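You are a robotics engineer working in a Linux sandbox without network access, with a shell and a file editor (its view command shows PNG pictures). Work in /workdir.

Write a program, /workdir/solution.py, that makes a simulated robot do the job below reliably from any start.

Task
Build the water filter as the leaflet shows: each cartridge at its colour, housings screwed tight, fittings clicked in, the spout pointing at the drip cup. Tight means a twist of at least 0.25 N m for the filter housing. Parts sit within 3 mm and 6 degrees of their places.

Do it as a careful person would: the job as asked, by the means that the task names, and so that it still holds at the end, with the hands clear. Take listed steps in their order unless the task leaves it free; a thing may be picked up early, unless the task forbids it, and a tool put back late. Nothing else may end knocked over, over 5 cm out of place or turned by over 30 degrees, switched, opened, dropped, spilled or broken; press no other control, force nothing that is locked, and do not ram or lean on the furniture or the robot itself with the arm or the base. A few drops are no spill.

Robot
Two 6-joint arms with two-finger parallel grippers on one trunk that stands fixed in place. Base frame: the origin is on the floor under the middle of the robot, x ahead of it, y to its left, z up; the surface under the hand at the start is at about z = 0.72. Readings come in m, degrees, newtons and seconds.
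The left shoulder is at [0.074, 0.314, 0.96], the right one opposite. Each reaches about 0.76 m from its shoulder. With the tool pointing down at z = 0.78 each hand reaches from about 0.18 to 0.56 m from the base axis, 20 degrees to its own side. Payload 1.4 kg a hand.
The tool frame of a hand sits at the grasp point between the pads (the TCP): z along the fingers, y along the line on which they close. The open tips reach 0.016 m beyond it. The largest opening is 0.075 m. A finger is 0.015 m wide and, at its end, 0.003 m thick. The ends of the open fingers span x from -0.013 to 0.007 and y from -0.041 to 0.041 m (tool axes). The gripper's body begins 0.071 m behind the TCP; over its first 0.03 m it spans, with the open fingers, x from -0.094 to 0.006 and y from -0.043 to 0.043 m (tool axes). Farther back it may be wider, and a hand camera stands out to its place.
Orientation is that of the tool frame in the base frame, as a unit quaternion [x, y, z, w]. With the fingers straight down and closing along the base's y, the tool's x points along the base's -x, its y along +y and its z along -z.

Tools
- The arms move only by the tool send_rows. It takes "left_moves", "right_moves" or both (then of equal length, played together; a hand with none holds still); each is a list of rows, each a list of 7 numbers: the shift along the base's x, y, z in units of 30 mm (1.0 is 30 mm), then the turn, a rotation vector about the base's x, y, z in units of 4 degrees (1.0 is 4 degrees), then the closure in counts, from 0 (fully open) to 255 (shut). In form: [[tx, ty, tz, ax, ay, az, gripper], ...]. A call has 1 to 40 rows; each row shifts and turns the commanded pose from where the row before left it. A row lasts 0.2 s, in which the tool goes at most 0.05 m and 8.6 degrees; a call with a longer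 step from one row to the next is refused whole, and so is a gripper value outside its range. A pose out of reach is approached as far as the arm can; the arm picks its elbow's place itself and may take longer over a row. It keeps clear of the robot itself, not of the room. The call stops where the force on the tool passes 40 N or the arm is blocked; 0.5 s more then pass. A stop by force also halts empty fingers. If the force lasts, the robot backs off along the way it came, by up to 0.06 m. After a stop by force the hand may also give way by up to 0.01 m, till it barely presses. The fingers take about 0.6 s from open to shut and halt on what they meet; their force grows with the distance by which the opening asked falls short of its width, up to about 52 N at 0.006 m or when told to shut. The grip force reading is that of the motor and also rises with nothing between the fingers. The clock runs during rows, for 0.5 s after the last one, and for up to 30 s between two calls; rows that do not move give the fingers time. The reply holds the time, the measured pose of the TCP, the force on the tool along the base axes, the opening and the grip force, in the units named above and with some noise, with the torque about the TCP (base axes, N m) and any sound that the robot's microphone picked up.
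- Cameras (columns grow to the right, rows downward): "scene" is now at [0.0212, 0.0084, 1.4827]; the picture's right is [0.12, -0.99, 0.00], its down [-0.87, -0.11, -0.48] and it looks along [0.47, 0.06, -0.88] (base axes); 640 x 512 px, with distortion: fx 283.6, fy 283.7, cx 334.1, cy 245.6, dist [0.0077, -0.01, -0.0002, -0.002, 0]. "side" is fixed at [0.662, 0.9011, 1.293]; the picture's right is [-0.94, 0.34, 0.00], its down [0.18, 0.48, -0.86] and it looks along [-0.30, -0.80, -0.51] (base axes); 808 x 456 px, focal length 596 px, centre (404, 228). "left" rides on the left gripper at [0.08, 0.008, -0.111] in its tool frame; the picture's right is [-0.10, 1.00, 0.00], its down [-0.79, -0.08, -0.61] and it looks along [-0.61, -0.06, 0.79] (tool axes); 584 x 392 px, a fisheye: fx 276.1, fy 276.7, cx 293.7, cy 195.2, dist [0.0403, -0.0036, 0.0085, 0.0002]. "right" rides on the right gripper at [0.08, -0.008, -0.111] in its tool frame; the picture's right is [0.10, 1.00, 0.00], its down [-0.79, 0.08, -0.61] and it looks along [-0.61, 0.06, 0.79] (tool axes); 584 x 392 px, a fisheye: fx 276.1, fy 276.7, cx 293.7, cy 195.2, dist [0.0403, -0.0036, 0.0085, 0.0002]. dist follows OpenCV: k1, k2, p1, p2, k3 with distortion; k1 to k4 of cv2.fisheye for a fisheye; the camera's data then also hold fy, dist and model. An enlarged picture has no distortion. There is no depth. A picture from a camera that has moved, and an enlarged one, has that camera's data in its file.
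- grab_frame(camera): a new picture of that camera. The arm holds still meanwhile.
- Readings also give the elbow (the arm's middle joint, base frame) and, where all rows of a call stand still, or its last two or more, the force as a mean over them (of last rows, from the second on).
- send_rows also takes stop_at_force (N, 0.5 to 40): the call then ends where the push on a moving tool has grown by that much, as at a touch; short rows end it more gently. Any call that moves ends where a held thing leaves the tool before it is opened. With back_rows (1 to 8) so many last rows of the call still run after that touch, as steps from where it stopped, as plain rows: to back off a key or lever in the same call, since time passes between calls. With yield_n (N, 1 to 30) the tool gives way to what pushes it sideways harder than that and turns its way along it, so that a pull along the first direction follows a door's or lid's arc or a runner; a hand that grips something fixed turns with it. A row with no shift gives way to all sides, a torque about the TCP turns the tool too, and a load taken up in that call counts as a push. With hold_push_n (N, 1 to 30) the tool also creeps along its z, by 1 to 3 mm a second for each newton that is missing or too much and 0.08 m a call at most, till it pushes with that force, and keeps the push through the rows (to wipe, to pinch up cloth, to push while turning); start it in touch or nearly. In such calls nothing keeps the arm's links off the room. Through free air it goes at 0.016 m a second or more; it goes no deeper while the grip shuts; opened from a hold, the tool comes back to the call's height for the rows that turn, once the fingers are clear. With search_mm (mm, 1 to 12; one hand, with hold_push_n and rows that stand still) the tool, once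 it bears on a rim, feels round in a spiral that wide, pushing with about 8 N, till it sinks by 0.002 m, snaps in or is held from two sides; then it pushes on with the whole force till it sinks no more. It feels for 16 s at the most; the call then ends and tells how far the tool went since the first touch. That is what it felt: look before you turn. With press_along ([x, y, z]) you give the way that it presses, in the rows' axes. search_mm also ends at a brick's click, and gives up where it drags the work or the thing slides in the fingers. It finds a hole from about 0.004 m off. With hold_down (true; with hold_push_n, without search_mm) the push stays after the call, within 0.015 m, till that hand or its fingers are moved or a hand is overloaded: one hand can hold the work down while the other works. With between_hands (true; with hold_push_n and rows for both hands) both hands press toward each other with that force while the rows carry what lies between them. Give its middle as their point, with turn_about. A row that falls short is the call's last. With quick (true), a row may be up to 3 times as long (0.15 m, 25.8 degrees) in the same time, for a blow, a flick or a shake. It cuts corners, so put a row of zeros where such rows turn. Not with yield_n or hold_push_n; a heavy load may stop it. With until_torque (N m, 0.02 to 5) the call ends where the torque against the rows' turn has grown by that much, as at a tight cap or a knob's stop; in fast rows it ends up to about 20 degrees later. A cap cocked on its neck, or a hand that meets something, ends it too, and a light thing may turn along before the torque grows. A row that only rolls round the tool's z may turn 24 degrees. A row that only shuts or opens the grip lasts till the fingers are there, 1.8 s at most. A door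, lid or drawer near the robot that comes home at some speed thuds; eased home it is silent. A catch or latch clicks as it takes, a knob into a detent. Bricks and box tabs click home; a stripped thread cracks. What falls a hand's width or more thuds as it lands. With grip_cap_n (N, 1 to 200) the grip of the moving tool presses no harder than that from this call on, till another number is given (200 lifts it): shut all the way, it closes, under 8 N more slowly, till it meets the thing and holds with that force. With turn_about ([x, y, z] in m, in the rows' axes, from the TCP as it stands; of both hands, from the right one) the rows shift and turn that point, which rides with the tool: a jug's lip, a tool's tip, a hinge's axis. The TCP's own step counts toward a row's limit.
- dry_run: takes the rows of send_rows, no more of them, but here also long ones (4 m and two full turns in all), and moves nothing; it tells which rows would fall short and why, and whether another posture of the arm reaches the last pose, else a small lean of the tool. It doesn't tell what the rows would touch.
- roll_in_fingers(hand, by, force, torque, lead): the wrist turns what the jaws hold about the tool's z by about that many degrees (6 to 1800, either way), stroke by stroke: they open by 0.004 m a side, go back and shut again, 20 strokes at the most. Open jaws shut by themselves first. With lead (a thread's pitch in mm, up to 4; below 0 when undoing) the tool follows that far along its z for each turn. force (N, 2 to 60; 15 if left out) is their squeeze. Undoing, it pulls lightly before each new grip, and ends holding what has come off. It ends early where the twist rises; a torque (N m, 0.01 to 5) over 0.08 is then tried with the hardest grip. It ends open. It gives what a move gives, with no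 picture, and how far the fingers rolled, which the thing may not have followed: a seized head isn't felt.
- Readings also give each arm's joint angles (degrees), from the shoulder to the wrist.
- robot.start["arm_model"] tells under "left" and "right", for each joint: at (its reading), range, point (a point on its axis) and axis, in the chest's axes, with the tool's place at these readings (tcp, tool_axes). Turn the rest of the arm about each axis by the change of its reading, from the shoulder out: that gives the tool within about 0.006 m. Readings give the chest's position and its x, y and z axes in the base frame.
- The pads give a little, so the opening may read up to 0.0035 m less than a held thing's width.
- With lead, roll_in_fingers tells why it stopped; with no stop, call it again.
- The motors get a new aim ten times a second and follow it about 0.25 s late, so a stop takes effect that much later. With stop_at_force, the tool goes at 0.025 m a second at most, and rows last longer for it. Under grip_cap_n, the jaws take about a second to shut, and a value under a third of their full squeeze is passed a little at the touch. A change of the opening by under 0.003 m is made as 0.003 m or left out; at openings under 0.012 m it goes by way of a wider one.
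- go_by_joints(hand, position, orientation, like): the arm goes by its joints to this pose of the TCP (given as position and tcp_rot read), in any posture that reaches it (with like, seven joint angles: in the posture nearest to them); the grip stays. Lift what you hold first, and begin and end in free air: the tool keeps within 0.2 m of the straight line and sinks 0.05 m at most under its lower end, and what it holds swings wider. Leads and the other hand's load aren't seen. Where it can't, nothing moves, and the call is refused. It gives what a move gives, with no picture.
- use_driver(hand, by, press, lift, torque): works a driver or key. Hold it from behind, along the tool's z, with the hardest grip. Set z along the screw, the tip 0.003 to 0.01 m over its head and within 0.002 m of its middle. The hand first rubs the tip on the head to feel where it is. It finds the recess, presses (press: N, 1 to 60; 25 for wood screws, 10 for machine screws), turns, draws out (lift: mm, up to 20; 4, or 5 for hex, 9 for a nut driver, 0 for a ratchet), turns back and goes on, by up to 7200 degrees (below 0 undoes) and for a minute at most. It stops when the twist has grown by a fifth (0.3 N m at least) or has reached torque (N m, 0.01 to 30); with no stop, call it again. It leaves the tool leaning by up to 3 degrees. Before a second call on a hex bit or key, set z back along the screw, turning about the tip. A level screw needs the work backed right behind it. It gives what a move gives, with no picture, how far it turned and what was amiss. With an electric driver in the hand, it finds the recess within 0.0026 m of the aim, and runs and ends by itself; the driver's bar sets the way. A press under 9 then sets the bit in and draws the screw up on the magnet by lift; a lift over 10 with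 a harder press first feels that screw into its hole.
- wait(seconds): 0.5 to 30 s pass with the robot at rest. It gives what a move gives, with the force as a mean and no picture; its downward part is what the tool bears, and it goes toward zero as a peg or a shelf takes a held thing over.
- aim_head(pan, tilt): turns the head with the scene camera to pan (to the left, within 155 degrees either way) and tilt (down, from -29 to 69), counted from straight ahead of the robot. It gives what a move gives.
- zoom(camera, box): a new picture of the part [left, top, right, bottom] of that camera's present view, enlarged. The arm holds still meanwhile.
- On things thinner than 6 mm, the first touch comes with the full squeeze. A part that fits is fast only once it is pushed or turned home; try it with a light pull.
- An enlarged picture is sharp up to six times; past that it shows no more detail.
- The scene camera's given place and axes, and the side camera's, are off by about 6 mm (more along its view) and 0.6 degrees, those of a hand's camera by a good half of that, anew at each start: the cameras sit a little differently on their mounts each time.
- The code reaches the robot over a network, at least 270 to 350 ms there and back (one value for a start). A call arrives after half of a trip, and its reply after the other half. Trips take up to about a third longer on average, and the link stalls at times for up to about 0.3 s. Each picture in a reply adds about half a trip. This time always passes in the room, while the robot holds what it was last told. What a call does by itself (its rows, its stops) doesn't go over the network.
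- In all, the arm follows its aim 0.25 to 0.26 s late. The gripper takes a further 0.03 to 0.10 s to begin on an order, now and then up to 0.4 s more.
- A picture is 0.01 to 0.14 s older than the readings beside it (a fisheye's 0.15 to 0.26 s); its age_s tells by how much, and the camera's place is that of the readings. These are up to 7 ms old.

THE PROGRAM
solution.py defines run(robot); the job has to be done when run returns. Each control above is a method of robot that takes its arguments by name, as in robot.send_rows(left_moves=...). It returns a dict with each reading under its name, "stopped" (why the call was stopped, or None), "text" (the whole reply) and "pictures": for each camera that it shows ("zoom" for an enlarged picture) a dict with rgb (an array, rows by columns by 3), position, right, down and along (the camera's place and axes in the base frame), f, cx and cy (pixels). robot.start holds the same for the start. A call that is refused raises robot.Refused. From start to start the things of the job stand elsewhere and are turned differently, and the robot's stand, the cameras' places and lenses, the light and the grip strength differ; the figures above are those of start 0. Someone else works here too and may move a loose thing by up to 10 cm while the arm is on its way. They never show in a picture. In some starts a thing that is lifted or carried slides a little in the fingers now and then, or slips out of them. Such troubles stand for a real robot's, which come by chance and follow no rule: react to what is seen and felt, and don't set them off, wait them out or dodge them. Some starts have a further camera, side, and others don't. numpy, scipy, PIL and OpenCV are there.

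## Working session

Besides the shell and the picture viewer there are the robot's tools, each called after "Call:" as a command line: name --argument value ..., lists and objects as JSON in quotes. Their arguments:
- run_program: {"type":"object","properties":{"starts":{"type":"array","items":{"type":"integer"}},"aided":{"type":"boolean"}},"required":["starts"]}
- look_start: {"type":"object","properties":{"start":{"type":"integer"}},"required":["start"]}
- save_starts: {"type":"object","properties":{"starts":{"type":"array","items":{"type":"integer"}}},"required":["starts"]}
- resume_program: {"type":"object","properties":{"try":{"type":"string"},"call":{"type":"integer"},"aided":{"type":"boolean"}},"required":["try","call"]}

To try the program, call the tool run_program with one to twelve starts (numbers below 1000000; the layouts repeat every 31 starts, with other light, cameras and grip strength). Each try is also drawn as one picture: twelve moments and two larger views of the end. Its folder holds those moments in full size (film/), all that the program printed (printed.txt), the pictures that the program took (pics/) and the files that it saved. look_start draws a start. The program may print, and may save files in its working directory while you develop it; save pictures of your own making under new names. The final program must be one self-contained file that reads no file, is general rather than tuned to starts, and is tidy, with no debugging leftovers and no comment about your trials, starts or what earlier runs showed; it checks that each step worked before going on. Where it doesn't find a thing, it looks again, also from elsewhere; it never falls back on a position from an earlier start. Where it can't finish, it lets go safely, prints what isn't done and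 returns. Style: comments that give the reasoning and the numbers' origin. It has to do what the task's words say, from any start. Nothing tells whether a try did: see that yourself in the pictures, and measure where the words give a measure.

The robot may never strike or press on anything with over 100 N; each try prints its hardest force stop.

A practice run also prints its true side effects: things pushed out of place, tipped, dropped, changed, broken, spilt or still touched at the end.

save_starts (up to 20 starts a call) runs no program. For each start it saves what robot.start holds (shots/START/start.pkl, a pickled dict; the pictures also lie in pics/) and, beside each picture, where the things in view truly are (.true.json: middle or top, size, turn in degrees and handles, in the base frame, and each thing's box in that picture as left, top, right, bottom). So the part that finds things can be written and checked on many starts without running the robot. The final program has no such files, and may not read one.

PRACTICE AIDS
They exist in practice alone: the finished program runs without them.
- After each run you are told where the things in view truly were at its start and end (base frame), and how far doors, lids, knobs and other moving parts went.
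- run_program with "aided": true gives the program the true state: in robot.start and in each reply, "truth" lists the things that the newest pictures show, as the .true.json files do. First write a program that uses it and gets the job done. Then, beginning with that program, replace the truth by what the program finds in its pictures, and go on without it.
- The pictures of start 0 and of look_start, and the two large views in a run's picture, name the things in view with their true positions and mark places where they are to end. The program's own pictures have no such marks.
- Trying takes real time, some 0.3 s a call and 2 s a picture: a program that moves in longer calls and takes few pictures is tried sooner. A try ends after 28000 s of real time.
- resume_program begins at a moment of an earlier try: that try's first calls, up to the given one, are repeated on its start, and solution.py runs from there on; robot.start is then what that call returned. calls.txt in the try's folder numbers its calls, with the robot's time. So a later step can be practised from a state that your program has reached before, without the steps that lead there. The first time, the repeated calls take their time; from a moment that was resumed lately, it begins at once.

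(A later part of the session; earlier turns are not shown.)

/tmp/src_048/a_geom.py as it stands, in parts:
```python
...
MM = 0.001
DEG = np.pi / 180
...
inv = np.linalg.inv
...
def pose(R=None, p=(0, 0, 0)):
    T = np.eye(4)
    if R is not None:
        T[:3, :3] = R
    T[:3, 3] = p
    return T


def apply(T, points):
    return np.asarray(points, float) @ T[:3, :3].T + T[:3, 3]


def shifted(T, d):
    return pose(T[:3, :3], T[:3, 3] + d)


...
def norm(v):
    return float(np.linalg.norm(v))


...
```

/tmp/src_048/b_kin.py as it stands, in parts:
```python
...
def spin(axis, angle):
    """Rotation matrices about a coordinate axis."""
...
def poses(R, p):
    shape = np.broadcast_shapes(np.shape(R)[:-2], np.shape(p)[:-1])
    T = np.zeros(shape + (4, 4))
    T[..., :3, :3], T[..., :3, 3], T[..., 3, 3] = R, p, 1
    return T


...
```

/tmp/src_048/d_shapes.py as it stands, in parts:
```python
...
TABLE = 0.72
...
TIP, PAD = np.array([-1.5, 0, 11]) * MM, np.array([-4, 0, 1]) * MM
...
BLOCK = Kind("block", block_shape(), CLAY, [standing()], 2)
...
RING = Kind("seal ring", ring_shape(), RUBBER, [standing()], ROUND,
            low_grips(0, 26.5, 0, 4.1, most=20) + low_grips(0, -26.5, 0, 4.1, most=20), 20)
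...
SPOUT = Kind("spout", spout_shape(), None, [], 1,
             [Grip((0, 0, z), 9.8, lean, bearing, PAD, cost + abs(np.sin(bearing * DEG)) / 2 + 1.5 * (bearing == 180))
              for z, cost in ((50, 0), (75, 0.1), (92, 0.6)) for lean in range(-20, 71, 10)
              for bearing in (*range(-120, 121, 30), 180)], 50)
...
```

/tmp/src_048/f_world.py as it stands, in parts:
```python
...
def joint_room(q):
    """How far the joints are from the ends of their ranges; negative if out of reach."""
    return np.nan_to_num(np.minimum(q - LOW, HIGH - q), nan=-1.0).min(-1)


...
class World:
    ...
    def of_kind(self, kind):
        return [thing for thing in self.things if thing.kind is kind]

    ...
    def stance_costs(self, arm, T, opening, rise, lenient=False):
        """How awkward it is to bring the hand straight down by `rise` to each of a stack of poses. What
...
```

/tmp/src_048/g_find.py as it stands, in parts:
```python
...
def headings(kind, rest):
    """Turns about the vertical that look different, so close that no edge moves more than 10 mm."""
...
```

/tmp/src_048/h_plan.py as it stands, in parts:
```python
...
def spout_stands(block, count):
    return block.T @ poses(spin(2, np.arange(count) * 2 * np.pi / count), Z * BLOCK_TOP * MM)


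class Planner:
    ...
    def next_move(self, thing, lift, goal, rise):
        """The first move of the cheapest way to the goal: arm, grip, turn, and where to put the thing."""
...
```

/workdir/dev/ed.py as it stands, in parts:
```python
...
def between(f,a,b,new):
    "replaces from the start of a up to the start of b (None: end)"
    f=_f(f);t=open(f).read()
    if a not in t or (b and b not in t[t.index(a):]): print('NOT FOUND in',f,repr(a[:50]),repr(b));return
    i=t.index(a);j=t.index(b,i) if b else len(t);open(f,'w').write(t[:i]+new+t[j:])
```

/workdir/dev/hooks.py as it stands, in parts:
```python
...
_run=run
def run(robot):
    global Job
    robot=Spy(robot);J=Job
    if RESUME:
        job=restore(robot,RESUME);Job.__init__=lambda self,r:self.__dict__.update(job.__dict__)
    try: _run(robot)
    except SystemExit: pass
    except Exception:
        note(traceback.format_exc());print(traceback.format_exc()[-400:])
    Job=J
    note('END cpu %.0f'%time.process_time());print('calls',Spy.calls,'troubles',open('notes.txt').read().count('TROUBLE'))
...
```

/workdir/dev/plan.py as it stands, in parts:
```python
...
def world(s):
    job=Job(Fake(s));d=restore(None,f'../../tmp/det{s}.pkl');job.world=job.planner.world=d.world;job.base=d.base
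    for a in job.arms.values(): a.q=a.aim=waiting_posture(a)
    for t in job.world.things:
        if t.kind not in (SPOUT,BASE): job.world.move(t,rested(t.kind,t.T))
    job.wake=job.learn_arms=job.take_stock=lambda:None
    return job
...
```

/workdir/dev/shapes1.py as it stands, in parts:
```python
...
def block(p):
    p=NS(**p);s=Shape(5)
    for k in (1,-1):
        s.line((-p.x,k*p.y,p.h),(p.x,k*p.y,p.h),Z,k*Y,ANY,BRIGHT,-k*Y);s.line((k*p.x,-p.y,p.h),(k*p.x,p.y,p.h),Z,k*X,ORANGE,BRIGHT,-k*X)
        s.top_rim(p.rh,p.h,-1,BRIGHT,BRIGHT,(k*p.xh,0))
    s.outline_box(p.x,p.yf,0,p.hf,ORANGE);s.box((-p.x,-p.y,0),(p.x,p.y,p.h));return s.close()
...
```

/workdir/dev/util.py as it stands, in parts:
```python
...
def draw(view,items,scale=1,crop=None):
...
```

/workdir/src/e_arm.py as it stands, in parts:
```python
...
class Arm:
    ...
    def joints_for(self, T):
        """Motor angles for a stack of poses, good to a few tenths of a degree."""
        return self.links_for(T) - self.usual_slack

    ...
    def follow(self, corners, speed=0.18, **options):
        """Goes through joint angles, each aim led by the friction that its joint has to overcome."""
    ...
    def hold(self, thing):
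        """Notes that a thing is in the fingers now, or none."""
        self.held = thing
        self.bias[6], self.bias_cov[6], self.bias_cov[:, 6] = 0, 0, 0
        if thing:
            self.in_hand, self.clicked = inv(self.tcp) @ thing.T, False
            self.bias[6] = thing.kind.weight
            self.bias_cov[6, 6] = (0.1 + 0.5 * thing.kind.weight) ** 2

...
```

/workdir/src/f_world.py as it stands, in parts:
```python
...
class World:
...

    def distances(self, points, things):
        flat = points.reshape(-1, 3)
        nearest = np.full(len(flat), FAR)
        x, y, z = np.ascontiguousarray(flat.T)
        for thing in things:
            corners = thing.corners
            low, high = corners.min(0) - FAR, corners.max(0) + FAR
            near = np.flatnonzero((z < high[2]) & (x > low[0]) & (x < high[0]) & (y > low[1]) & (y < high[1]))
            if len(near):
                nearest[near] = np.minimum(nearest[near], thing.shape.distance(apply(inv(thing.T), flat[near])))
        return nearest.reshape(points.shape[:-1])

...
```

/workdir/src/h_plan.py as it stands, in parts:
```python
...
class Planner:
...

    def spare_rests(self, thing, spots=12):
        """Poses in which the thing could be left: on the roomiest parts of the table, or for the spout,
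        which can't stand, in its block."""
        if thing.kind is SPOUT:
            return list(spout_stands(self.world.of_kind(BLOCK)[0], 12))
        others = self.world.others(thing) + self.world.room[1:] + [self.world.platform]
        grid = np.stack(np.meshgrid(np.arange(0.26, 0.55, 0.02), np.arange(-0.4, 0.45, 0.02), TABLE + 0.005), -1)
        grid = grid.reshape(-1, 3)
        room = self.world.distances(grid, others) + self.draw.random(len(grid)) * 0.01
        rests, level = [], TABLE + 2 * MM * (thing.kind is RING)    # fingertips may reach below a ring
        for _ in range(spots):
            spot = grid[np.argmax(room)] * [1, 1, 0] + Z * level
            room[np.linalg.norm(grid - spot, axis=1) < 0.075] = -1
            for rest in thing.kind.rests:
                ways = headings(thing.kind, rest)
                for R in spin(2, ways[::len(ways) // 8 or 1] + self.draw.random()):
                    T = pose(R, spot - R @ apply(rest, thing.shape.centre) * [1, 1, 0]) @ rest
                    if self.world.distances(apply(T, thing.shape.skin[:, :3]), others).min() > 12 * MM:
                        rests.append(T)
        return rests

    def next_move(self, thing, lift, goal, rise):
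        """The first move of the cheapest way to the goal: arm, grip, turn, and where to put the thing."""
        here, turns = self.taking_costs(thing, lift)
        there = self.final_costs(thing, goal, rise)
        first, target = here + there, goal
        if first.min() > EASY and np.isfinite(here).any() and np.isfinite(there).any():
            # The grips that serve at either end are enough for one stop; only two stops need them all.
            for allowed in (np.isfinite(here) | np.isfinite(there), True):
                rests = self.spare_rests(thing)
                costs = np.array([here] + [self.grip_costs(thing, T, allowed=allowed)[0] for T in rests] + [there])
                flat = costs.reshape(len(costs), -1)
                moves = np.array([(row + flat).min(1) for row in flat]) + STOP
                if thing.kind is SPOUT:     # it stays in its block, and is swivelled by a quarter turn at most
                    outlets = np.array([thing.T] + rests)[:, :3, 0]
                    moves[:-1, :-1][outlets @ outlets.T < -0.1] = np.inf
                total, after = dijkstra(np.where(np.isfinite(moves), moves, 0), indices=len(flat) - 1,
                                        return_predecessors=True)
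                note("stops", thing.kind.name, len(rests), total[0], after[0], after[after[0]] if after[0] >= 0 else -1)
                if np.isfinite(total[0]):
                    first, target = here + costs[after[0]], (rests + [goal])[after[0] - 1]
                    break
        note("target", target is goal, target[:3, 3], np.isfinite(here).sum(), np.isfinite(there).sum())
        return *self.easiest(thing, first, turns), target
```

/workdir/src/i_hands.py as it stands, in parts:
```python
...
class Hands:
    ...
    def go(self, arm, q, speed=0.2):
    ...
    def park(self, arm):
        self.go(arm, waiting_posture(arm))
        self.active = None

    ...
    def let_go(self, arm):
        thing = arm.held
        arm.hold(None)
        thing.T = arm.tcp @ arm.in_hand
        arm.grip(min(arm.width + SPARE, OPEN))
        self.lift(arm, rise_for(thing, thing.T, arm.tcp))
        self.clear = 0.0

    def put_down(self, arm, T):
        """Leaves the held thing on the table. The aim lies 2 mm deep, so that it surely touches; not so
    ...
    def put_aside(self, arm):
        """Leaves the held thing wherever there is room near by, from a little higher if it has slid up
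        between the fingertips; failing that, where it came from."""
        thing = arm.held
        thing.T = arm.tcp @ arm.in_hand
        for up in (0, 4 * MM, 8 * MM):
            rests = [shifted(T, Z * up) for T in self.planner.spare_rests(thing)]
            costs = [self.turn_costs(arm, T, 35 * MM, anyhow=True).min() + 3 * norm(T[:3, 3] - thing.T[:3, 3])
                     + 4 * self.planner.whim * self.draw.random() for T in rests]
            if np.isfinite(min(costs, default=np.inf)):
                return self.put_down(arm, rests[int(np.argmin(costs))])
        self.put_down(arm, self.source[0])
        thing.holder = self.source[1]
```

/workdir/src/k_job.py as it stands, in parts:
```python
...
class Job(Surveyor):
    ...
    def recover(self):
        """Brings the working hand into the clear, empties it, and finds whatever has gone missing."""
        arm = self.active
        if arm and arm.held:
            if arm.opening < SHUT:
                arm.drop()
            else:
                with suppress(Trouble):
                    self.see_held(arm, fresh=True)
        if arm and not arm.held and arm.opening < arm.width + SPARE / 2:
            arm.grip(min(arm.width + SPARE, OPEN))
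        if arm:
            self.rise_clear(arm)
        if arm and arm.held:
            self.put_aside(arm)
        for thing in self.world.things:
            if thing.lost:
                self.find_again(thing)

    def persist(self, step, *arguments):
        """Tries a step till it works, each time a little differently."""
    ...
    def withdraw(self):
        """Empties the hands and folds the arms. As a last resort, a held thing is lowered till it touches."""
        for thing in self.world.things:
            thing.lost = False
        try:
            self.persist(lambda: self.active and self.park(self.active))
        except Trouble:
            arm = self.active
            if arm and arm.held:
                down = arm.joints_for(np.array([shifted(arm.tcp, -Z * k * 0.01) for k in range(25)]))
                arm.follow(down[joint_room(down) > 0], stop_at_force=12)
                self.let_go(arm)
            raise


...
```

Call:
resume_program --try "048_start45" --call 727

```text
start 45: the program ran to its end; ended at 2065 s after 129 calls; force stops 0; side effects: none; picture: runs/050_start45/film.png
truly, at the start (base frame, m): water filter base middle [0.419, 0.07, 0.75], turned -93.0 degrees; seal ring middle [0.263, 0.152, 0.734], turned -89.0 degrees; sediment cartridge middle [0.279, 0.241, 0.777], turned -175.0 degrees; spacer disc middle [0.344, -0.345, 0.725], turned -50.0 degrees; seal ring middle [0.264, 0.064, 0.734], turned -89.0 degrees; carbon cartridge middle [0.341, 0.279, 0.777], turned -73.0 degrees; spacer disc middle [0.529, -0.249, 0.725], turned -142.0 degrees; seal ring middle [0.266, -0.024, 0.734], turned -89.0 degrees; ceramic cartridge middle [0.469, 0.254, 0.777], turned 18.0 degrees; spacer disc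 middle [0.338, -0.13, 0.725], turned -103.0 degrees; drip cup middle [0.225, -0.121, 0.73], turned -86.0 degrees; drip grid middle [0.225, 0.353, 0.733], turned -77.0 degrees; filter housing middle [0.321, 0.357, 0.785], turned -80.0 degrees; filter housing middle [0.438, 0.385, 0.748], turned 45.0 degrees; filter housing middle [0.652, 0.349, 0.748], turned -154.0 degrees; inlet nipple middle [0.249, -0.228, 0.73], turned 152.0 degrees
truly, at the end (base frame, m): water filter base middle [0.419, 0.071, 0.75], turned -93.0 degrees; seal ring middle [0.452, 0.158, 0.758], turned 146.0 degrees; sediment cartridge middle [0.452, 0.157, 0.813], turned 114.0 degrees; spacer disc middle [0.448, 0.07, 0.866], turned 59.0 degrees; seal ring middle [0.444, -0.018, 0.758], turned 114.0 degrees; carbon cartridge middle [0.448, 0.069, 0.813], turned -117.0 degrees; spacer disc middle [0.452, 0.158, 0.866], turned -42.0 degrees; seal ring middle [0.448, 0.07, 0.758], turned 179.0 degrees; ceramic cartridge middle [0.444, -0.019, 0.813], turned -86.0 degrees; spacer disc middle [0.444, -0.018, 0.866], turned -70.0 degrees; drip cup middle [0.371, 0.109, 0.744], turned -93.0 degrees; drip grid middle [0.371, 0.109, 0.751], turned 87.0 degrees; filter housing middle [0.448, 0.07, 0.825], turned -149.0 degrees; filter housing middle [0.444, -0.018, 0.825], turned 171.0 degrees; filter housing middle [0.453, 0.157, 0.825], turned 64.0 degrees; inlet nipple middle [0.374, 0.185, 0.764], turned 81.0 degrees
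The water filter is built.
calls 856 troubles 0
```

```bash
cd /workdir; for r in runs/0[34]*_start*; do awk -v r=$(basename $r) '/CHECKPOINT/{c=$5" "$6} /TROUBLE.*held thing left/{print r,c}' $r/notes.txt 2>/dev/null; done | awk '{k=$2; if($2=="seal"||$2=="drip"||$2=="inlet"||$2=="spacer")k=$2" "$3; n[k]++; if(k=="spout"||k=="knob"||k=="inlet nipple")print} END{for(k in n)print k,n[k]}'; echo; echo "runs reaching spout: $(grep -l 'CHECKPOINT install spout' runs/0[34]*_start*/notes.txt | wc -l)"; cat src/j_survey.py | sed -n 100,185p
```

```text
seal ring 39
drip grid 2
housing 7

runs reaching spout: 52
    def find_furniture(self, views):
        """The table's corner gives the walls and the neighbouring work place, which is kept clear of."""
        world = self.world
        corners = [pose(None, [x, y, TABLE]) for x in np.arange(0.15, 0.24, 0.01) for y in np.arange(-0.58, -0.4, 0.01)]
        table = find_among(views, TABLE_TOP, world.things, corners, 0.05)
        if table is None:
            return False
        x, y, _ = table.T[:3, 3]
        boards = [pose(spin(2, turn * DEG), [x + dx, y + dy, TABLE]) @ LEAFLET.rests[0] for turn in (-5, -2, 1, 4)
                  for dx in np.arange(0.36, 0.425, 0.01) for dy in np.arange(0.45, 0.56, 0.015)]
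        leaflet = find_among(views, LEAFLET, world.things, boards, 0.1)
        if leaflet is None:
            return False
        world.screens = [leaflet, Thing(LEAFLET, pose(None, [x + 0.385, y + 1.155, TABLE]) @ LEAFLET.rests[0]),
                         obstacle((0.15, 0.945, 0), (0.32, 2, 0.05), table.T)]
        world.room[1:] = [obstacle((-1, -1, 0), (2, y, 2)), obstacle((x + 0.58, -1, 0), (2, 2, 2)),
                          obstacle((0.05, 1.1, 0), (0.4, 2, 0.2), table.T)]
        return True

    def find_spout(self, views, known):
        for block in self.world.of_kind(BLOCK):
            spout = find_among(views, SPOUT, known, spout_stands(block, 72))
            if spout:
                turn = heading((inv(block.T) @ spout.T)[:3, 0])
                return [Thing(SPOUT, block.T @ pose(spin(2, turn), Z * BLOCK_TOP * MM), block)]
        return []

    def take_stock(self):
        """Finds the furniture and all things, with more pictures from other places while any is missing."""
        world, views = self.world, []
        for scatter in (0, 1, 1):
            views += self.survey(scatter)
            for kind, count in STOCK:
                for _ in range(count):      # things that touch show as one patch, until one of them is known
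                    lacking = count - len(world.of_kind(kind))
                    if lacking:
                        known = world.others(None)
                        found = find(views, kind, known, lacking, levels_of(kind))
                        if scatter and not found:
                            found = (find(views, kind, known, lacking, (4, 12), tumbled=True)
                                     or find(views, kind, known, lacking, levels_of(kind), veiled=True))
                        world.things += found
            if not world.of_kind(SPOUT):
                world.things += self.find_spout(views, world.others(None))
            furnished = world.screens or self.find_furniture(views)
            missing = [kind.name for kind, count in STOCK + [(SPOUT, 1)] if len(world.of_kind(kind)) < count]
            if furnished and not missing:
                break
        else:
            raise Trouble("not found: " + ", ".join(missing or ["the table's corner and the leaflet"]))
        turns = spin(2, headings(RACK, np.eye(4)))
        rack = find_among(views, RACK, world.others(None),
                          [pose(R, [*ring.T[:2, 3], TABLE]) for ring in world.of_kind(RING) for R in turns])
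        world.things += [rack] if rack else []

    def likely_poses(self, thing):
        """Where a thing may be if it was only hidden, was never lifted or, if a ring, has fallen round a collar."""
        places = [thing.T, self.source[0]] if self.source else [thing.T]
        if thing.kind is RING:
            lies = [standing()] + [pose(spin(2, way * DEG) @ spin(0, tilt * DEG), Z * height * MM)
                                   for tilt, height in ((15, 9), (23, 11)) for way in range(0, 360, 30)]
            places += [self.base.T @ shifted(T, np.array([x, COLLAR_Y, DECK]) * MM) for x in COLLAR_X for T in lies]
        others = [t for t in self.world.of_kind(thing.kind) if t is not thing]
        return [T for T in places if all(norm((T - t.T)[:3, 3]) > 20 * MM for t in others)]

    def find_again(self, thing):
        """Looks round the place where a thing was last seen, and then over the whole table."""
        views, spot, kind = [], np.r_[thing.centre[:2], TABLE + 0.02], thing.kind
        for stage in range(5):
            if stage < 3:
                views += [self.look_from_elsewhere(spot, 0.17)[1] for _ in range(2 - min(stage, 1))]
            else:
                views += self.survey(stage - 3)
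            known = [t for t in self.world.others(thing) if t.holder is not thing and not t.lost]
            found = self.find_spout(views, known) if kind is SPOUT else find(views, kind, known, 1, levels_of(kind))
            found = found or [t for t in [find_among(views, kind, known, self.likely_poses(thing))] if t]
            if not found and kind is not SPOUT:
                found = (find(views, kind, known, 1, (6, 20, 36, 50), tumbled=True)
                         or stage > 1 and find(views, kind, known, 1, levels_of(kind), veiled=True))
            if found:
                self.world.move(thing, min(found[0].T @ kind.turns, key=lambda T: norm(difference(T, thing.T)[3:])))
                thing.holder = found[0].holder or (thing.holder if norm(thing.centre[:2] - spot[:2]) < 5 * MM else None)
                thing.lost = False
                return
        raise Trouble("the %s is not found" % kind.name)
```

```bash
cd /workdir && cat src/g_find.py
```

```text
from f_world import *

# ----------------------------------------------------------------------------------------------
# Finding things in pictures: patches of colour suggest poses, and edges confirm them
# ----------------------------------------------------------------------------------------------
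# Hue (the angle of log R/G and log B/G, taken against the table's grey) and its tolerance.
HUES = {NAVY: (136, 35), CLAY: (-45, 20), RUBBER: (-5, 18), LEAF: (-132, 30), BRASS: (-80, 14)}
FOUND, SURE = 0.55, 0.88    # scores from which a thing counts as found, and no better pose is sought


def colour_map(view, spared=None):
    """For each pixel, one bit for each colour that it may have. A thing may fill a close picture, so
    its pixels can be spared when the table's grey is taken."""
    if view.colours is None:
        log, plain = cv2.GaussianBlur(view.log, (0, 0), 1), view.free.copy()
        if spared is not None:
            cv2.fillConvexPoly(plain, cv2.convexHull(spared.astype(np.int32)), 0)
        pixels = np.mgrid[4:view.size[0]:8, 4:view.size[1]:8].reshape(2, -1).T
        x, y, _ = view.at_height(pixels, TABLE).T
        on_table = (x > 0.2) & (x < 0.6) & (y > -0.45) & (y < 0.6) & (plain[pixels[:, 1], pixels[:, 0]] > 0)
        log = log - np.median(log[tuple(pixels[on_table | (on_table.sum() < 200), ::-1].T)], 0)
        red, blue, light = log[..., 0] - log[..., 1], log[..., 2] - log[..., 1], log.mean(2)
        hue, vivid = np.arctan2(blue, red), np.hypot(red, blue) > 0.22
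        masks = {colour: vivid & (np.abs(wrap(hue - centre * DEG)) < tolerance * DEG)
                 for colour, (centre, tolerance) in HUES.items()}
        stripes = np.abs(light - cv2.GaussianBlur(light, (0, 0), 3))
        masks.update({WHITE: ~vivid & (light > 0), BLACK: ~vivid & (light < -0.5), GLASS: blue - red > 0.06,
                      BARS: cv2.blur(np.minimum(stripes, 0.15) * ~vivid, (21, 21)) > 0.05})
        view.colours = sum(mask.astype(np.uint16) << colour for colour, mask in masks.items()) * view.free
    return view.colours


def colour_match(view, shape, T):
    """The share of a shape's visible skin that has its colour in the picture: a geometric mean over its
    colours, so that one which is missing tells."""
    skin, eye = shape.skin, apply(inv(T), view.eye)
    skin = skin[((eye - skin[:, :3]) * skin[:, 3:6]).sum(1) > 0]
    skin = skin[~shape.hides(eye, skin[:, :3], -MM, glass=True)]
    points = apply(T, skin[:, :3])
    shown = view.shows(points)
    if not shown.any():
        return 1.0
    u, v = view.project(points[shown]).round().astype(int).T
    colours, seen = skin[shown, 6].astype(int), colour_map(view, view.project(points))[v, u]
    shares = np.array([(seen[colours == c] >> c & 1).mean() for c in set(colours) - {METAL}])
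    return max(0.0, float(np.exp(np.log(shares + 0.03).mean()) - 0.03)) if len(shares) else 1.0


def likeness(views, shape, T):
    """A quick measure of how well a pose suits the edges in some pictures, forgiving a few pixels."""
    outlines = [outline for outline in (Outline(view, shape, T, most=80) for view in views) if outline.count >= 8]
    steps = np.concatenate([outline.steps(outline.pixels[:, None], 2)[:, 0] for outline in outlines] + [np.zeros(5)])
    return float((steps / (steps + 2 * HALF_STEP)).mean())


def headings(kind, rest):
    """Turns about the vertical that look different, so close that no edge moves more than 10 mm."""
    upright = abs(rest[2, 2]) > 0.99
    if upright and kind.round:
        return np.zeros(1)
    period = 2 * np.pi / (len(kind.turns) if upright else 1)
    reach = np.ptp(apply(rest, kind.shape.corners)[:, :2], axis=0).max() * 0.7
    return np.linspace(0, period, max(12, int(period * reach / 0.010)), endpoint=False)


def guesses(view, kind, known=(), levels=(0,), least=0.3):
    """For each patch of a kind's colour and each of its rests, on the table or at some level (mm) above
    it, the poses that would explain the patch, if at least that share of it shows."""
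    mask = (colour_map(view) >> kind.colour & 1).astype(np.uint8)
    for thing in known:
        points = apply(thing.T, thing.shape.skin[thing.shape.skin[:, 6] == kind.colour, :3])
        if len(points) and np.all((points - view.eye) @ view.T[:3, 2] > 0.03):
            hull = cv2.convexHull(view.project(points).astype(np.int32))
            cv2.polylines(cv2.fillConvexPoly(mask, hull, 0), [hull], True, 0, 5)
    mask = cv2.morphologyEx(cv2.morphologyEx(mask, cv2.MORPH_CLOSE, np.ones((5, 5))), cv2.MORPH_OPEN, np.ones((3, 3)))
    skin = kind.shape.skin[kind.shape.skin[:, 6] == kind.colour]
    for contour in cv2.findContours(mask, cv2.RETR_EXTERNAL, cv2.CHAIN_APPROX_SIMPLE)[0]:
        patch = cv2.moments(cv2.convexHull(contour))
        if patch["m00"] < 100:
            continue
        centre = np.array([patch["m10"], patch["m01"]]) / patch["m00"]
        for rest in [standing(level) @ rest for level in levels for rest in kind.rests]:
            middle = apply(rest, skin[:, :3]).mean(0)
            place = view.at_height(centre, TABLE + middle[2])
            if not (0.12 < place[0] < 0.8 and -0.56 < place[1] < 0.62 and view.shows(place[None])[0]):
                continue
            group = []
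            for R in spin(2, headings(kind, rest)):
                T = pose(R, place - R @ middle) @ rest
                area = cv2.contourArea(cv2.convexHull(view.project(apply(T, skin[:, :3])).astype(np.float32)))
                if least * area < patch["m00"] < 4 * area:
                    group.append(T)
            yield group


def rested(kind, T):
    """A pose set square on the table or the rack, unless it is too far from that to be a reading's error."""
    for rest in kind.rests:
        axis, centre = T[:3, 2], apply(T, kind.shape.centre)
        square = unit(axis * [1, 1, 0]) * norm(rest[:2, 2]) + Z * rest[2, 2]
        if axis @ square > np.cos(6 * DEG):
            level = turned(T, swing(axis, square), centre)
            for height in TABLE + rest[2, 3] + np.array([0, RACK_TOP]) * MM:
                if abs(height - level[2, 3]) < 5.5 * MM:
                    return shifted(level, Z * (height - level[2, 3]))
    return T


def about_centre(shape, T, shift, turn):
    """Covariance of a pose whose shape may have shifted, and turned about its middle."""
    M = about(T[:3, 3], apply(T, shape.centre))
    return M @ spread(np.multiply(shift, MM), np.multiply(turn, DEG)) @ M.T


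def confirm(views, shape, T, least=0.35, keep=0.6):
    """Fits a pose in every view that shows at least that share of it. Returns a score and the mean
    pose. Unknown things may stand in the way, so only the better views are kept."""
    cov, results = about_centre(shape, T, [3, 3, 1.5], [2, 2, 3]), []
    for view in views:
        found = refine(view, shape, T, T, cov)
        if found.share > least and found.count >= 15:
            results.append((found.support * colour_match(view, shape, found.T) ** 0.5, found))
    results = sorted(results, key=lambda result: -result[0])[:max(2, int(keep * len(results)))]
    if not results:
        return 0.0, T
    weights = [score ** 4 * inv(found.cov + cov / 9) + 1e-6 * np.eye(6) for score, found in results]
    nudge = np.linalg.solve(sum(weights), sum(w @ difference(found.T, T) for w, (_, found) in zip(weights, results)))
    return np.mean([score for score, _ in results]) - 0.1 / len(results) ** 2, nudged(T, nudge)


def best_of(view, shape, group, doubt=0.0):
    """The best fit that starts from the likeliest poses of a group."""
    group = sorted(group, key=lambda T: -likeness([view], shape, T) - 0.5 * colour_match(view, shape, T))[:2]
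    return max((fit(view, shape, T, about_centre(shape, T, [5, 5, 1], [1, 1, 8]) + doubt) for T in group),
               key=lambda found: found.support)


def cover(views, things):
    for view in views:
        view.covers = [(t.shape, t.T, 1.5 * MM) for t in things]


def find(views, kind, known, count=1, levels=(0,), tumbled=False, veiled=False):
    """Up to `count` things of a kind that the views show besides the known ones. A tumbled thing may
    lie on others at any slant. A veiled one lies behind a clear housing, so its patch is off centre
    and it is judged by the edges that show beside the housing."""
    cover(views, known)
    finds, judges = [], [copy(view) for view in views]
    for view in judges:
        view.through_glass = not veiled
    offsets = [0 * X, *(spin(2, np.arange(6 * veiled) * np.pi / 3) @ X * 16 * MM)]

    def taken(T, things):
        skin = kind.shape.skin
        points, patch = apply(T, skin[::3, :3]), skin[skin[:, 6] == kind.colour, :3].mean(0)
        return any(norm(t.centre - apply(T, kind.shape.centre)) < 15 * MM
                   or t.kind is kind and norm(apply(t.T, patch) - apply(T, patch)) < 15 * MM
                   or np.mean(t.shape.distance(apply(inv(t.T), points)) < -3 * MM) > 0.15 for t in things)

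    def better_than(least):
        things = []
        for score, thing in sorted(finds, key=lambda f: -f[0]):
            if score > least and not taken(thing.T, things):
                things.append(thing)
        return things[:count]

    for view in views:
        for group in filter(None, guesses(view, kind, known + better_than(SURE), levels, 0.05 if veiled else 0.3)):
            sure = better_than(SURE)
            if len(sure) < count:
                doubt = about_centre(kind.shape, group[0], [4, 4, 7], 13) * tumbled
                found = best_of(view, kind.shape, [shifted(T, offset) for T in group for offset in offsets], doubt)
                if found.support > 0.45 and not taken(found.T, known + sure):
                    score, T = max((confirm(judges, kind.shape, T) for T in both_ways(kind, found.T)),
                                   key=lambda f: f[0])
                    finds.append((score, Thing(kind, rested(kind, T))))
                    note("find", kind.name, score, finds[-1][1].centre, T[:3, 2])
    return better_than(FOUND)


def find_among(views, kind, known, group, least=0.35):
    """The thing near the one of some rough poses that suits all views best; None if none does."""
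    cover(views, known)
    finds = []
    for T in sorted(group, key=lambda T: -likeness(views, kind.shape, T))[:8]:
        finds.append(confirm(views, kind.shape, confirm(views, kind.shape, T, least)[1], least, 1))
    score, T = max(finds, key=lambda f: f[0], default=(0, np.eye(4)))
    note("among", kind.name, score, T[:3, 3], heading(T[:3, 0]) / DEG, [(round(float(s), 2), round(heading(T[:3, 0]) / DEG)) for s, T in finds])
    return Thing(kind, rested(kind, T)) if score > FOUND else None
```

```bash
cd /workdir && for x in "110 350 358" "53 291 299" "45 511 519" "45 669 676" "45 140 147" "70 140 147"; do set -- $x; echo "== $1"; ./n 048_start$1 $2 $3 'land|down|stops|target' | cut -c1-110; python3 dev/mv.py 048_start$1 $(($3-2)) $3 | cut -c1-150; done; sed -n '/^RING = /,/^NIPPLE/p' src/d_shapes.py
```

```text
== 110
#353 loose 0.74 n 144 [0.1 0.6 -1.8 -0.3 0.2 -0.2] 0.95 []
#356 grip 53.8 24.9 [-0.6 -0.5 -0.2 -0.1 0.1 -0.1]
#357 REPLY stopped in row 9 (left hand): the held thing left the tool
#358 TROUBLE advance stopped in row 9 (left hand): the held thing left the tool
356 l grip 1 [344. 390. 747.] lag [1.7 1.  0.5] 0.3 dq [ 0.   0.  -0.3 -0.   0.  -0.1] F [-0.  0. -0.] q [ 23.  34.  29.  27.  -0. -36.] op 54 
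358 l shake 14 [349. 390. 790.] lag [-2.8  0.9 -1.5] 0.7 dq [ 0.1  0.   0.4 -0.3  0.4  0.6] F [-0.  0.  0.] q [ 22.  28.  26.  36.  -1. -37.] op 0 the
== 53
#294 loose 0.74 n 145 [-0.7 -0.4 -1.5 -0.5 0.1 0.2] 0.97 []
#297 grip 54.0 23.0 [0.3 0 0.3 -0.1 0 0]
#298 REPLY stopped in row 9 (left hand): the held thing left the tool
#299 TROUBLE advance stopped in row 9 (left hand): the held thing left the tool
297 l grip 1 [327. 338. 747.] lag [ 0.9 -0.2 -0.1] 0.2 dq [-0.   0.1 -0.1 -0.1  0.   0. ] F [-1.  0.  0.] q [  0.  23.  48.  18.  -2. 100.] op 54 
299 l shake 14 [329. 339. 788.] lag [ 0.6 -0.5  0.7] 1.1 dq [ 0.3 -0.7  0.7 -0.8 -0.6  0.8] F [-1. -1.  0.] q [ -0.  16.  45.  30.  -1. 100.] op 0 the
== 45
#512 loose 0.59 n 152 [-1.3 -1.6 1.9 0.2 -0.4 -0.1] 0.74 []
#517 grip 53.8 22.3 [2.5 0.2 -1 -0.1 -0.2 -0.2]
#518 REPLY stopped in row 7 (left hand): the held thing left the tool
#519 TROUBLE advance stopped in row 7 (left hand): the held thing left the tool
517 l grip 1 [626. 335. 754.] lag [-0.3 -0.   2.1] 0.3 dq [-0.  -0.6  0.8 -0.4  0.1 -0.2] F [ 3.  0. -1.] q [  8.  69. -38.  36. -10. -21.] op 54 
519 l shake 14 [631. 333. 793.] lag [0.6 1.5 7.6] 0.9 dq [ 0.2 -1.4  1.2 -0.6 -0.4  0.1] F [-6. -0. -0.] q [  8.  66. -43.  42. -10. -21.] op 15 the h
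== 45
#669 loose 0.87 n 151 [0.1 -0.7 0.6 -1 0.6 0.1] 0.74 []
#672 grip 5.0 18.0 [0.7 0.3 -1.2 0 -0.1 -0.1]
#674 held 0.82 n 142 [0 0.1 -0.1 0.1 -0.3 -0.3]
#675 REPLY stopped in row 8 (left hand): the held thing left the tool
#676 TROUBLE advance stopped in row 8 (left hand): the held thing left the tool
676 l follow 11 [313. 389. 793.] lag [50.4 11.9 -3.2] 19.0 dq [ -3.1   6.5 -10.2   2.4   5.2  15.3] F [-0.  0.  0.] q [ 7. 37. 18. 52. 12. 32.] op 0 t
== 45
#142 held 1.00 n 91 [0 0.1 -0.3 -0.2 -0.2 0]
#143 base 0.84 n 157 [-1.8 -0.7 -1.1 -0.1 0 -0.1]
#146 REPLY stopped in row 6 (right hand): the held thing left the tool
#147 TROUBLE advance stopped in row 6 (right hand): the held thing left the tool
145 r shake 10 [459. 103. 815.] lag [-0.3 -0.8 -0.6] 0.4 dq [-0.   0.2 -0.3  0.5 -0.1 -0.2] F [-1. -1. -0.] q [ 52.  64. -44.  57.  -7. -99.] op 4 
147 r shake 10 [456. 104. 811.] lag [ 2.5 -2.6  1.7] 0.3 dq [-0.3 -0.7  1.1 -0.7 -0.1 -0.3] F [ 3.  4. -1.] q [ 52.  66. -45.  58.  -7. -99.] op 0  th
== 70
#140 loose 1.00 n 91 [-0.3 0.1 0.3 0.1 0.5 0] 1.0 []
#143 grip 3.1 26.1 [1.2 -0.1 0.5 0.1 -0.1 0.1]
#145 held 1.00 n 85 [1.7 0 0.2 0.1 0.6 0.1]
#146 REPLY stopped in row 16 (left hand): the held thing left the tool
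#147 TROUBLE advance stopped in row 16 (left hand): the held thing left the tool
147 l follow 21 [413. 141. 823.] lag [61.4  3.  29.3] 33.2 dq [-0.3  1.3 -6.   0.6  9.8 32.3] F [1. 0. 0.] q [-33.  42.  -5.  56.  10.  43.] op 0  the
RING = Kind("seal ring", ring_shape(), RUBBER, [standing()], ROUND,
            low_grips(0, 26.5, 0, 4.1, most=20) + low_grips(0, -26.5, 0, 4.1, most=20), 20)
CARTRIDGES = [Kind(name + " cartridge", cartridge_shape(mix, colour), colour, [standing(), lying(18.7)], ROUND,
                   side_grips((60, 80), 36, PAD, 30), 25, 1.0)
              for name, mix, colour in (("sediment", BLUE, NAVY), ("carbon", DARK, BLACK), ("ceramic", ORANGE, CLAY))]
DISC = Kind("spacer disc", disc_shape(), LEAF, [standing()], ROUND, low_grips(0, 0, 2, 45.5), 20)
HOUSING = Kind("housing", housing_shape(), NAVY, [standing(), lying(28.65)], ROUND,
               side_grips((75, 100), 53.4, PAD, 40) + side_grips((45, 90), 53.4, TIP), 25, 1.0)
CUP = Kind("drip cup", cup_shape(), BLACK, [standing()], 2,
           low_grips(0, 0, 9, 49) + low_grips(0, 22.9, 8, 3.2, cost=0.3) + low_grips(0, -22.9, 8, 3.2, cost=0.3)
           + low_grips(37.5, 0, 8, 3.2, bearing=90, cost=0.3) + low_grips(-37.5, 0, 8, 3.2, bearing=90, cost=0.3), 12)
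GRID = Kind("drip grid", grid_shape(), BARS, [standing()], 2,
            low_grips(0, 0, 15, 5.9, bearing=90) + low_grips(0, 0, 15, 17.8, cost=0.4), 20)
KNOB = Kind("knob", knob_shape(), NAVY, [lying(13.93), pose(spin(1, np.pi), Z * 22.2 * MM)], ROUND,
            side_grips([12], 27.9, TIP, 20) + side_grips([-9], 10, TIP) + end_grips(-STEM, 22.2), 45)
NIPPLE = Kind("inlet nipple", nipple_shape(), BRASS, [lying(10)], ROUND,
```

```bash
cd /workdir && ./e <<'E'
between('h','''    def spare_rests(self, thing, spots=12):''','''    def next_move(''','''    def spare_spots(self, others, count=12):
        """The roomiest places on the table, well apart."""
        grid = np.stack(np.meshgrid(np.arange(0.26, 0.55, 0.02), np.arange(-0.4, 0.45, 0.02), TABLE), -1).reshape(-1, 3)
        room = self.world.distances(grid + Z * 5 * MM, others) + self.draw.random(len(grid)) * 0.01
        for _ in range(count):
            spot = grid[np.argmax(room)]
            room[np.linalg.norm(grid - spot, axis=1) < 0.075] = -1
            yield spot

    def spare_rests(self, thing):
        """Poses in which the thing could be left: on the table, or for the spout, which can't stand, in
        its block."""
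        if thing.kind is SPOUT:
            return list(spout_stands(self.world.of_kind(BLOCK)[0], 12))
        others = self.world.above_table(thing)
        rests, up = [], Z * 2 * MM * (thing.kind is RING)       # fingertips may reach below a ring
        for spot in self.spare_spots(others):
            for rest in thing.kind.rests:
                ways = headings(thing.kind, rest)
                for R in spin(2, ways[::len(ways) // 8 or 1] + self.draw.random()):
                    T = pose(R, spot + up - R @ apply(rest, thing.shape.centre) * [1, 1, 0]) @ rest
                    if self.world.distances(apply(T, thing.shape.skin[:, :3]), others).min() > 12 * MM:
                        rests.append(T)
        return rests

''')
sub('f','''    def distances(self, points, things):''','''    def above_table(self, thing):
        """Everything that takes up room on the table or over it."""
        return self.others(thing) + self.room[1:] + [self.platform]

    def distances(self, points, things):''')
sub('i','''        self.put_down(arm, self.source[0])
        thing.holder = self.source[1]
''','''        self.put_down(arm, self.source[0])
        thing.holder = self.source[1]

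    def put_down_by_touch(self, arm):
        """The last resort, for a thing whose place in the fingers is in doubt: tilted as it is, it is
        lowered onto a roomy spot till it touches, with more force than the joints' friction feigns."""
        thing, tcp = arm.held, arm.tcp
        below = tcp[2, 3] - apply(tcp, [TIP, *apply(arm.in_hand, thing.shape.skin[:, :3])])[:, 2].min()
        T = np.concatenate([poses(spin(2, np.arange(12) * 30 * DEG) @ tcp[:3, :3], spot + Z * (below + 25 * MM))
                            for spot in self.planner.spare_spots(self.world.above_table(thing), 6)])
        costs = self.world.stance_costs(arm, T, arm.opening, 30 * MM, True)
        if np.isfinite(costs.min()):
            with suppress(Trouble):
                self.go(arm, arm.joints_for(T[np.argmin(costs)]), 0.1)
        if arm.held:
            down = arm.joints_for(np.array([shifted(arm.tcp, -Z * k * 0.01) for k in range(25)]))
            arm.follow(down[joint_room(down) > 0], stop_at_force=12)
        if arm.held:
            thing.lost = True
            self.let_go(arm)
''')
sub('k','''        if arm and arm.held:
            self.put_aside(arm)
''','''        if arm and arm.held:
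            arm.clung += 1
            by_touch = arm.clung > 2 and arm.held.kind is not SPOUT     # lying, the spout can't be found again
            (self.put_down_by_touch if by_touch else self.put_aside)(arm)
''')
between('k','''        """Empties the hands and folds the arms. As a last resort''','''def run(robot)''','''        """Empties the hands and folds the arms."""
        for thing in self.world.things:
            thing.lost = False
        try:
            self.persist(lambda: self.active and self.park(self.active))
        except Trouble:
            if self.active and self.active.held:
                self.put_down_by_touch(self.active)
                self.park(self.active)
            raise


''')
sub('e','''            self.in_hand, self.clicked = inv(self.tcp) @ thing.T, False
''','''            self.in_hand, self.clicked, self.clung = inv(self.tcp) @ thing.T, False, 0
''')
E
sed -n 1,150p src/e_arm.py
```

```text
from d_shapes import *

# ----------------------------------------------------------------------------------------------
# One arm: its calibration, its camera and its motion
# ----------------------------------------------------------------------------------------------
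OPEN = 0.075
SHUT = 1 * MM       # under this opening there is nothing between the fingers
SPARE = 14 * MM     # the fingers come and go this much wider than the thing
ROW = np.repeat([30 * MM, 4 * DEG], 3)      # the units of a row
# Corners of a finger (tool frame, mm, y from its pad) and of the slide behind it, to blank them out of pictures.
SLIDE = np.array([[x, y, -71] for x in (16, -60) for y in (-60, 60)])
FINGER = np.array([[6, 0, 17], [-8, 0, 17], [6, 4, 17], [-8, 4, 17], [-39, 0, -19], [9, 0, -54], [9, 21, -44],
                   [-60, 0, -40], [-50, 20, -42]])
# How far a joint's aim must lead it before it moves; the shoulder's grows with the weight on it.
DEAD_BAND = np.array([0.22, 0.45, 0.55, 0.55, 0.5, 0.45]) * DEG
DEAD_BAND_PER_NM = np.array([0, 0.05, 0.02, 0, 0, 0]) * DEG
QUIET = np.array([1, -1, 1, -1, -1, 1])     # joints that swing this way together hardly move the tool
STIFFNESS = np.array([80, 80, 80, 20, 10, 10.0])    # N m for a radian of lead
DOWN = -np.eye(6)[2]                        # a push of 1 N, as a force and a torque
# What the readings miss, with the size to expect: joint offsets, sag per N m, gear play, the place
# of the arm's foot, and the place of the hand on the wrist.
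OFFSET, SAG, PLAY, FOOT, WRIST = (slice(6 * k, 6 * k + 6) for k in range(5))
ERROR_MEAN = np.r_[np.zeros(6), [0, .05, .03, .25, .3, .05], [.2, .05, .03, .04, .09, .05], np.zeros(12)] * DEG
ERROR_SIZE = np.r_[np.array([1, .7, 1, 2, 2, 2, .01, .04, .15, .25, .3, .2] + [.04] * 6) * DEG,
                   [4 * MM] * 3, [.7 * DEG] * 3, [.7 * MM] * 3, [.3 * DEG] * 3]


class Trouble(Exception):
    """A step did not work. The hands are emptied, lost things are looked for, and it is tried again."""


def camera_pose(picture):
    axes = np.array([picture["right"], picture["down"], picture["along"]]).T
    return pose(Rotation.from_matrix(axes).as_matrix(), picture["position"])


def about(point, origin):
    """Matrix that restates a nudge about `origin` as a nudge about `point`."""
    M = np.eye(6)
    M[:3, 3:] = -skew(point - origin)
    return M


class Arm:
    """Poses are true ones in the room unless they are called nominal; q are the motors' angles."""

    def __init__(self, robot, hand):
        self.robot, self.hand = robot, hand
        start = robot.start
        model = start["arm_model"][hand]
        tool = pose(Rotation.from_matrix(np.array(model["tool_axes"]).T).as_matrix(),
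                    np.add(model["tcp"], start["chest position"]))
        self.lens = {k: start["pictures"][hand][k] for k in ("f", "fy", "cx", "cy", "dist")}
        self.frame = np.array(start["pictures"][hand]["rgb"].shape[1::-1])
        self.nominal_mount = inv(tool) @ camera_pose(start["pictures"][hand])
        self.mount = self.nominal_mount         # the camera in the tool frame
        self.error, self.error_cov = ERROR_MEAN.copy(), np.diag(ERROR_SIZE ** 2)
        self.aim = backward(hand, tool)
        self.closure = 0.0
        self.side = np.zeros(6)         # the side of its play that each gear rests on
        self.q = self.aim
        # The lead that holds the arm in place: six steady parts, and the weight in the hand (N).
        self.bias, self.bias_cov = np.zeros(7), np.diag(np.r_[[0.15 * DEG] * 6, 0] ** 2)
        self.clicked = False        # whether a catch has been heard since the last thing was taken
        self.held, self.in_hand = None, np.eye(4)       # the thing in the fingers, in the tool frame
        self.width = OPEN - SPARE                       # how wide it is there
        self.read(start)

    # ---- what the readings say

    def read(self, reply):
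        """Takes in a reply. The joint readings are coarse, so the tool's pose refines them."""
        hand, s = self.hand, SIDE[self.hand]
        a = reply[hand + "_joint angles"]
        q = np.array([-s * a[0], a[1], a[3] - 90, a[4], s * (a[5] - 90), -s * a[6]]) * DEG
        T = pose(Rotation.from_quat(reply[hand + "_tcp_rot"]).as_matrix(), reply[hand + "_position"])
        weights = 1 / np.r_[[0.1 * MM] * 3, [0.06 * DEG] * 3, [0.04 * DEG] * 6]
        rows = np.vstack([jacobian(hand, q, T[:3, 3]), np.eye(6)]) * weights[:, None]
        q += np.linalg.lstsq(rows, np.r_[difference(T, forward(hand, q)), np.zeros(6)] * weights)[0]
        self.side = np.clip(self.side - (q - self.q) / (0.25 * DEG), -1, 1)
        self.q, self.angles = q, a
        self.clicked |= any(sound in str(reply.get("heard")) for sound in ("snap", "click"))
        self.force = np.array(reply[hand + "_force"])
        self.opening = reply[hand + "_opening"]
        self.squeeze = reply[hand + "_finger_force"]

    def slack(self, q, side):
        """How far each link stands from its motor."""
        e = self.error
        return e[OFFSET] + e[SAG] * weight_torques(self.hand, q) + e[PLAY] * side

    @property
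    def foot(self):
        there = pose(None, waist(self.hand))
        return nudged(there, self.error[FOOT]) @ inv(there)

    @property
    def wrist(self):
        return nudged(np.eye(4), self.error[WRIST])

    def tcp_at(self, q, side=0):
        return self.foot @ forward(self.hand, q + self.slack(q, side)) @ self.wrist

    @property
    def tcp(self):
        return self.tcp_at(self.q, self.side)

    def links_for(self, T):
        return backward(self.hand, inv(self.foot) @ T @ inv(self.wrist))

    @property
    def usual_slack(self):
        return self.slack(np.array([0, 20, 0, 50, 0, 0]) * DEG, 0)

    def joints_for(self, T):
        """Motor angles for a stack of poses, good to a few tenths of a degree."""
        return self.links_for(T) - self.usual_slack

    def exact_joints_for(self, T, side=0):
        links = self.links_for(T)
        return links - self.slack(links - self.error[OFFSET], side)

    def error_jacobian(self, q, side, point):
        """Nudge about a point that each error gives to what the hand sees."""
        links = q + self.slack(q, side)
        J = jacobian(self.hand, links, apply(inv(self.foot), point))
        T = self.foot @ forward(self.hand, links)
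        return np.hstack([J, J * weight_torques(self.hand, q), J * side, about(point, waist(self.hand)),
                          about(point, T[:3, 3]) @ np.kron(np.eye(2), T[:3, :3])])

    def doubt(self, point):
        """Covariance of where this hand's camera sees a thing at a point."""
        J = self.error_jacobian(self.q, self.side, point)
        M = about(point, self.tcp[:3, 3])
        return J @ self.error_cov @ J.T + M @ spread(0.5 * MM, 0.15 * DEG) @ M.T

    # ---- the camera

    def window(self, points):
        """The box of the fisheye picture whose enlargement covers the points."""
        c = apply(inv(self.tcp @ self.mount), points)
        xy = np.clip(c[:, :2] / np.maximum(c[:, 2:], 0.02), -1.7, 1.7)
        low, high = xy.min(0), xy.max(0)
        middle, half = (low + high) / 2, max((high - low).max() / 2, 0.18)
        lens = self.lens
        K = np.array([[lens["f"], 0, lens["cx"]], [0, lens["fy"], lens["cy"]], [0, 0, 1]])
        dist = np.array(lens["dist"], float)
        # The enlargement is the square round the undistorted box, so a flat box sets it. One that
        # is held back by the picture's edge is widened until the square takes everything in.
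        for _ in range(12):
```

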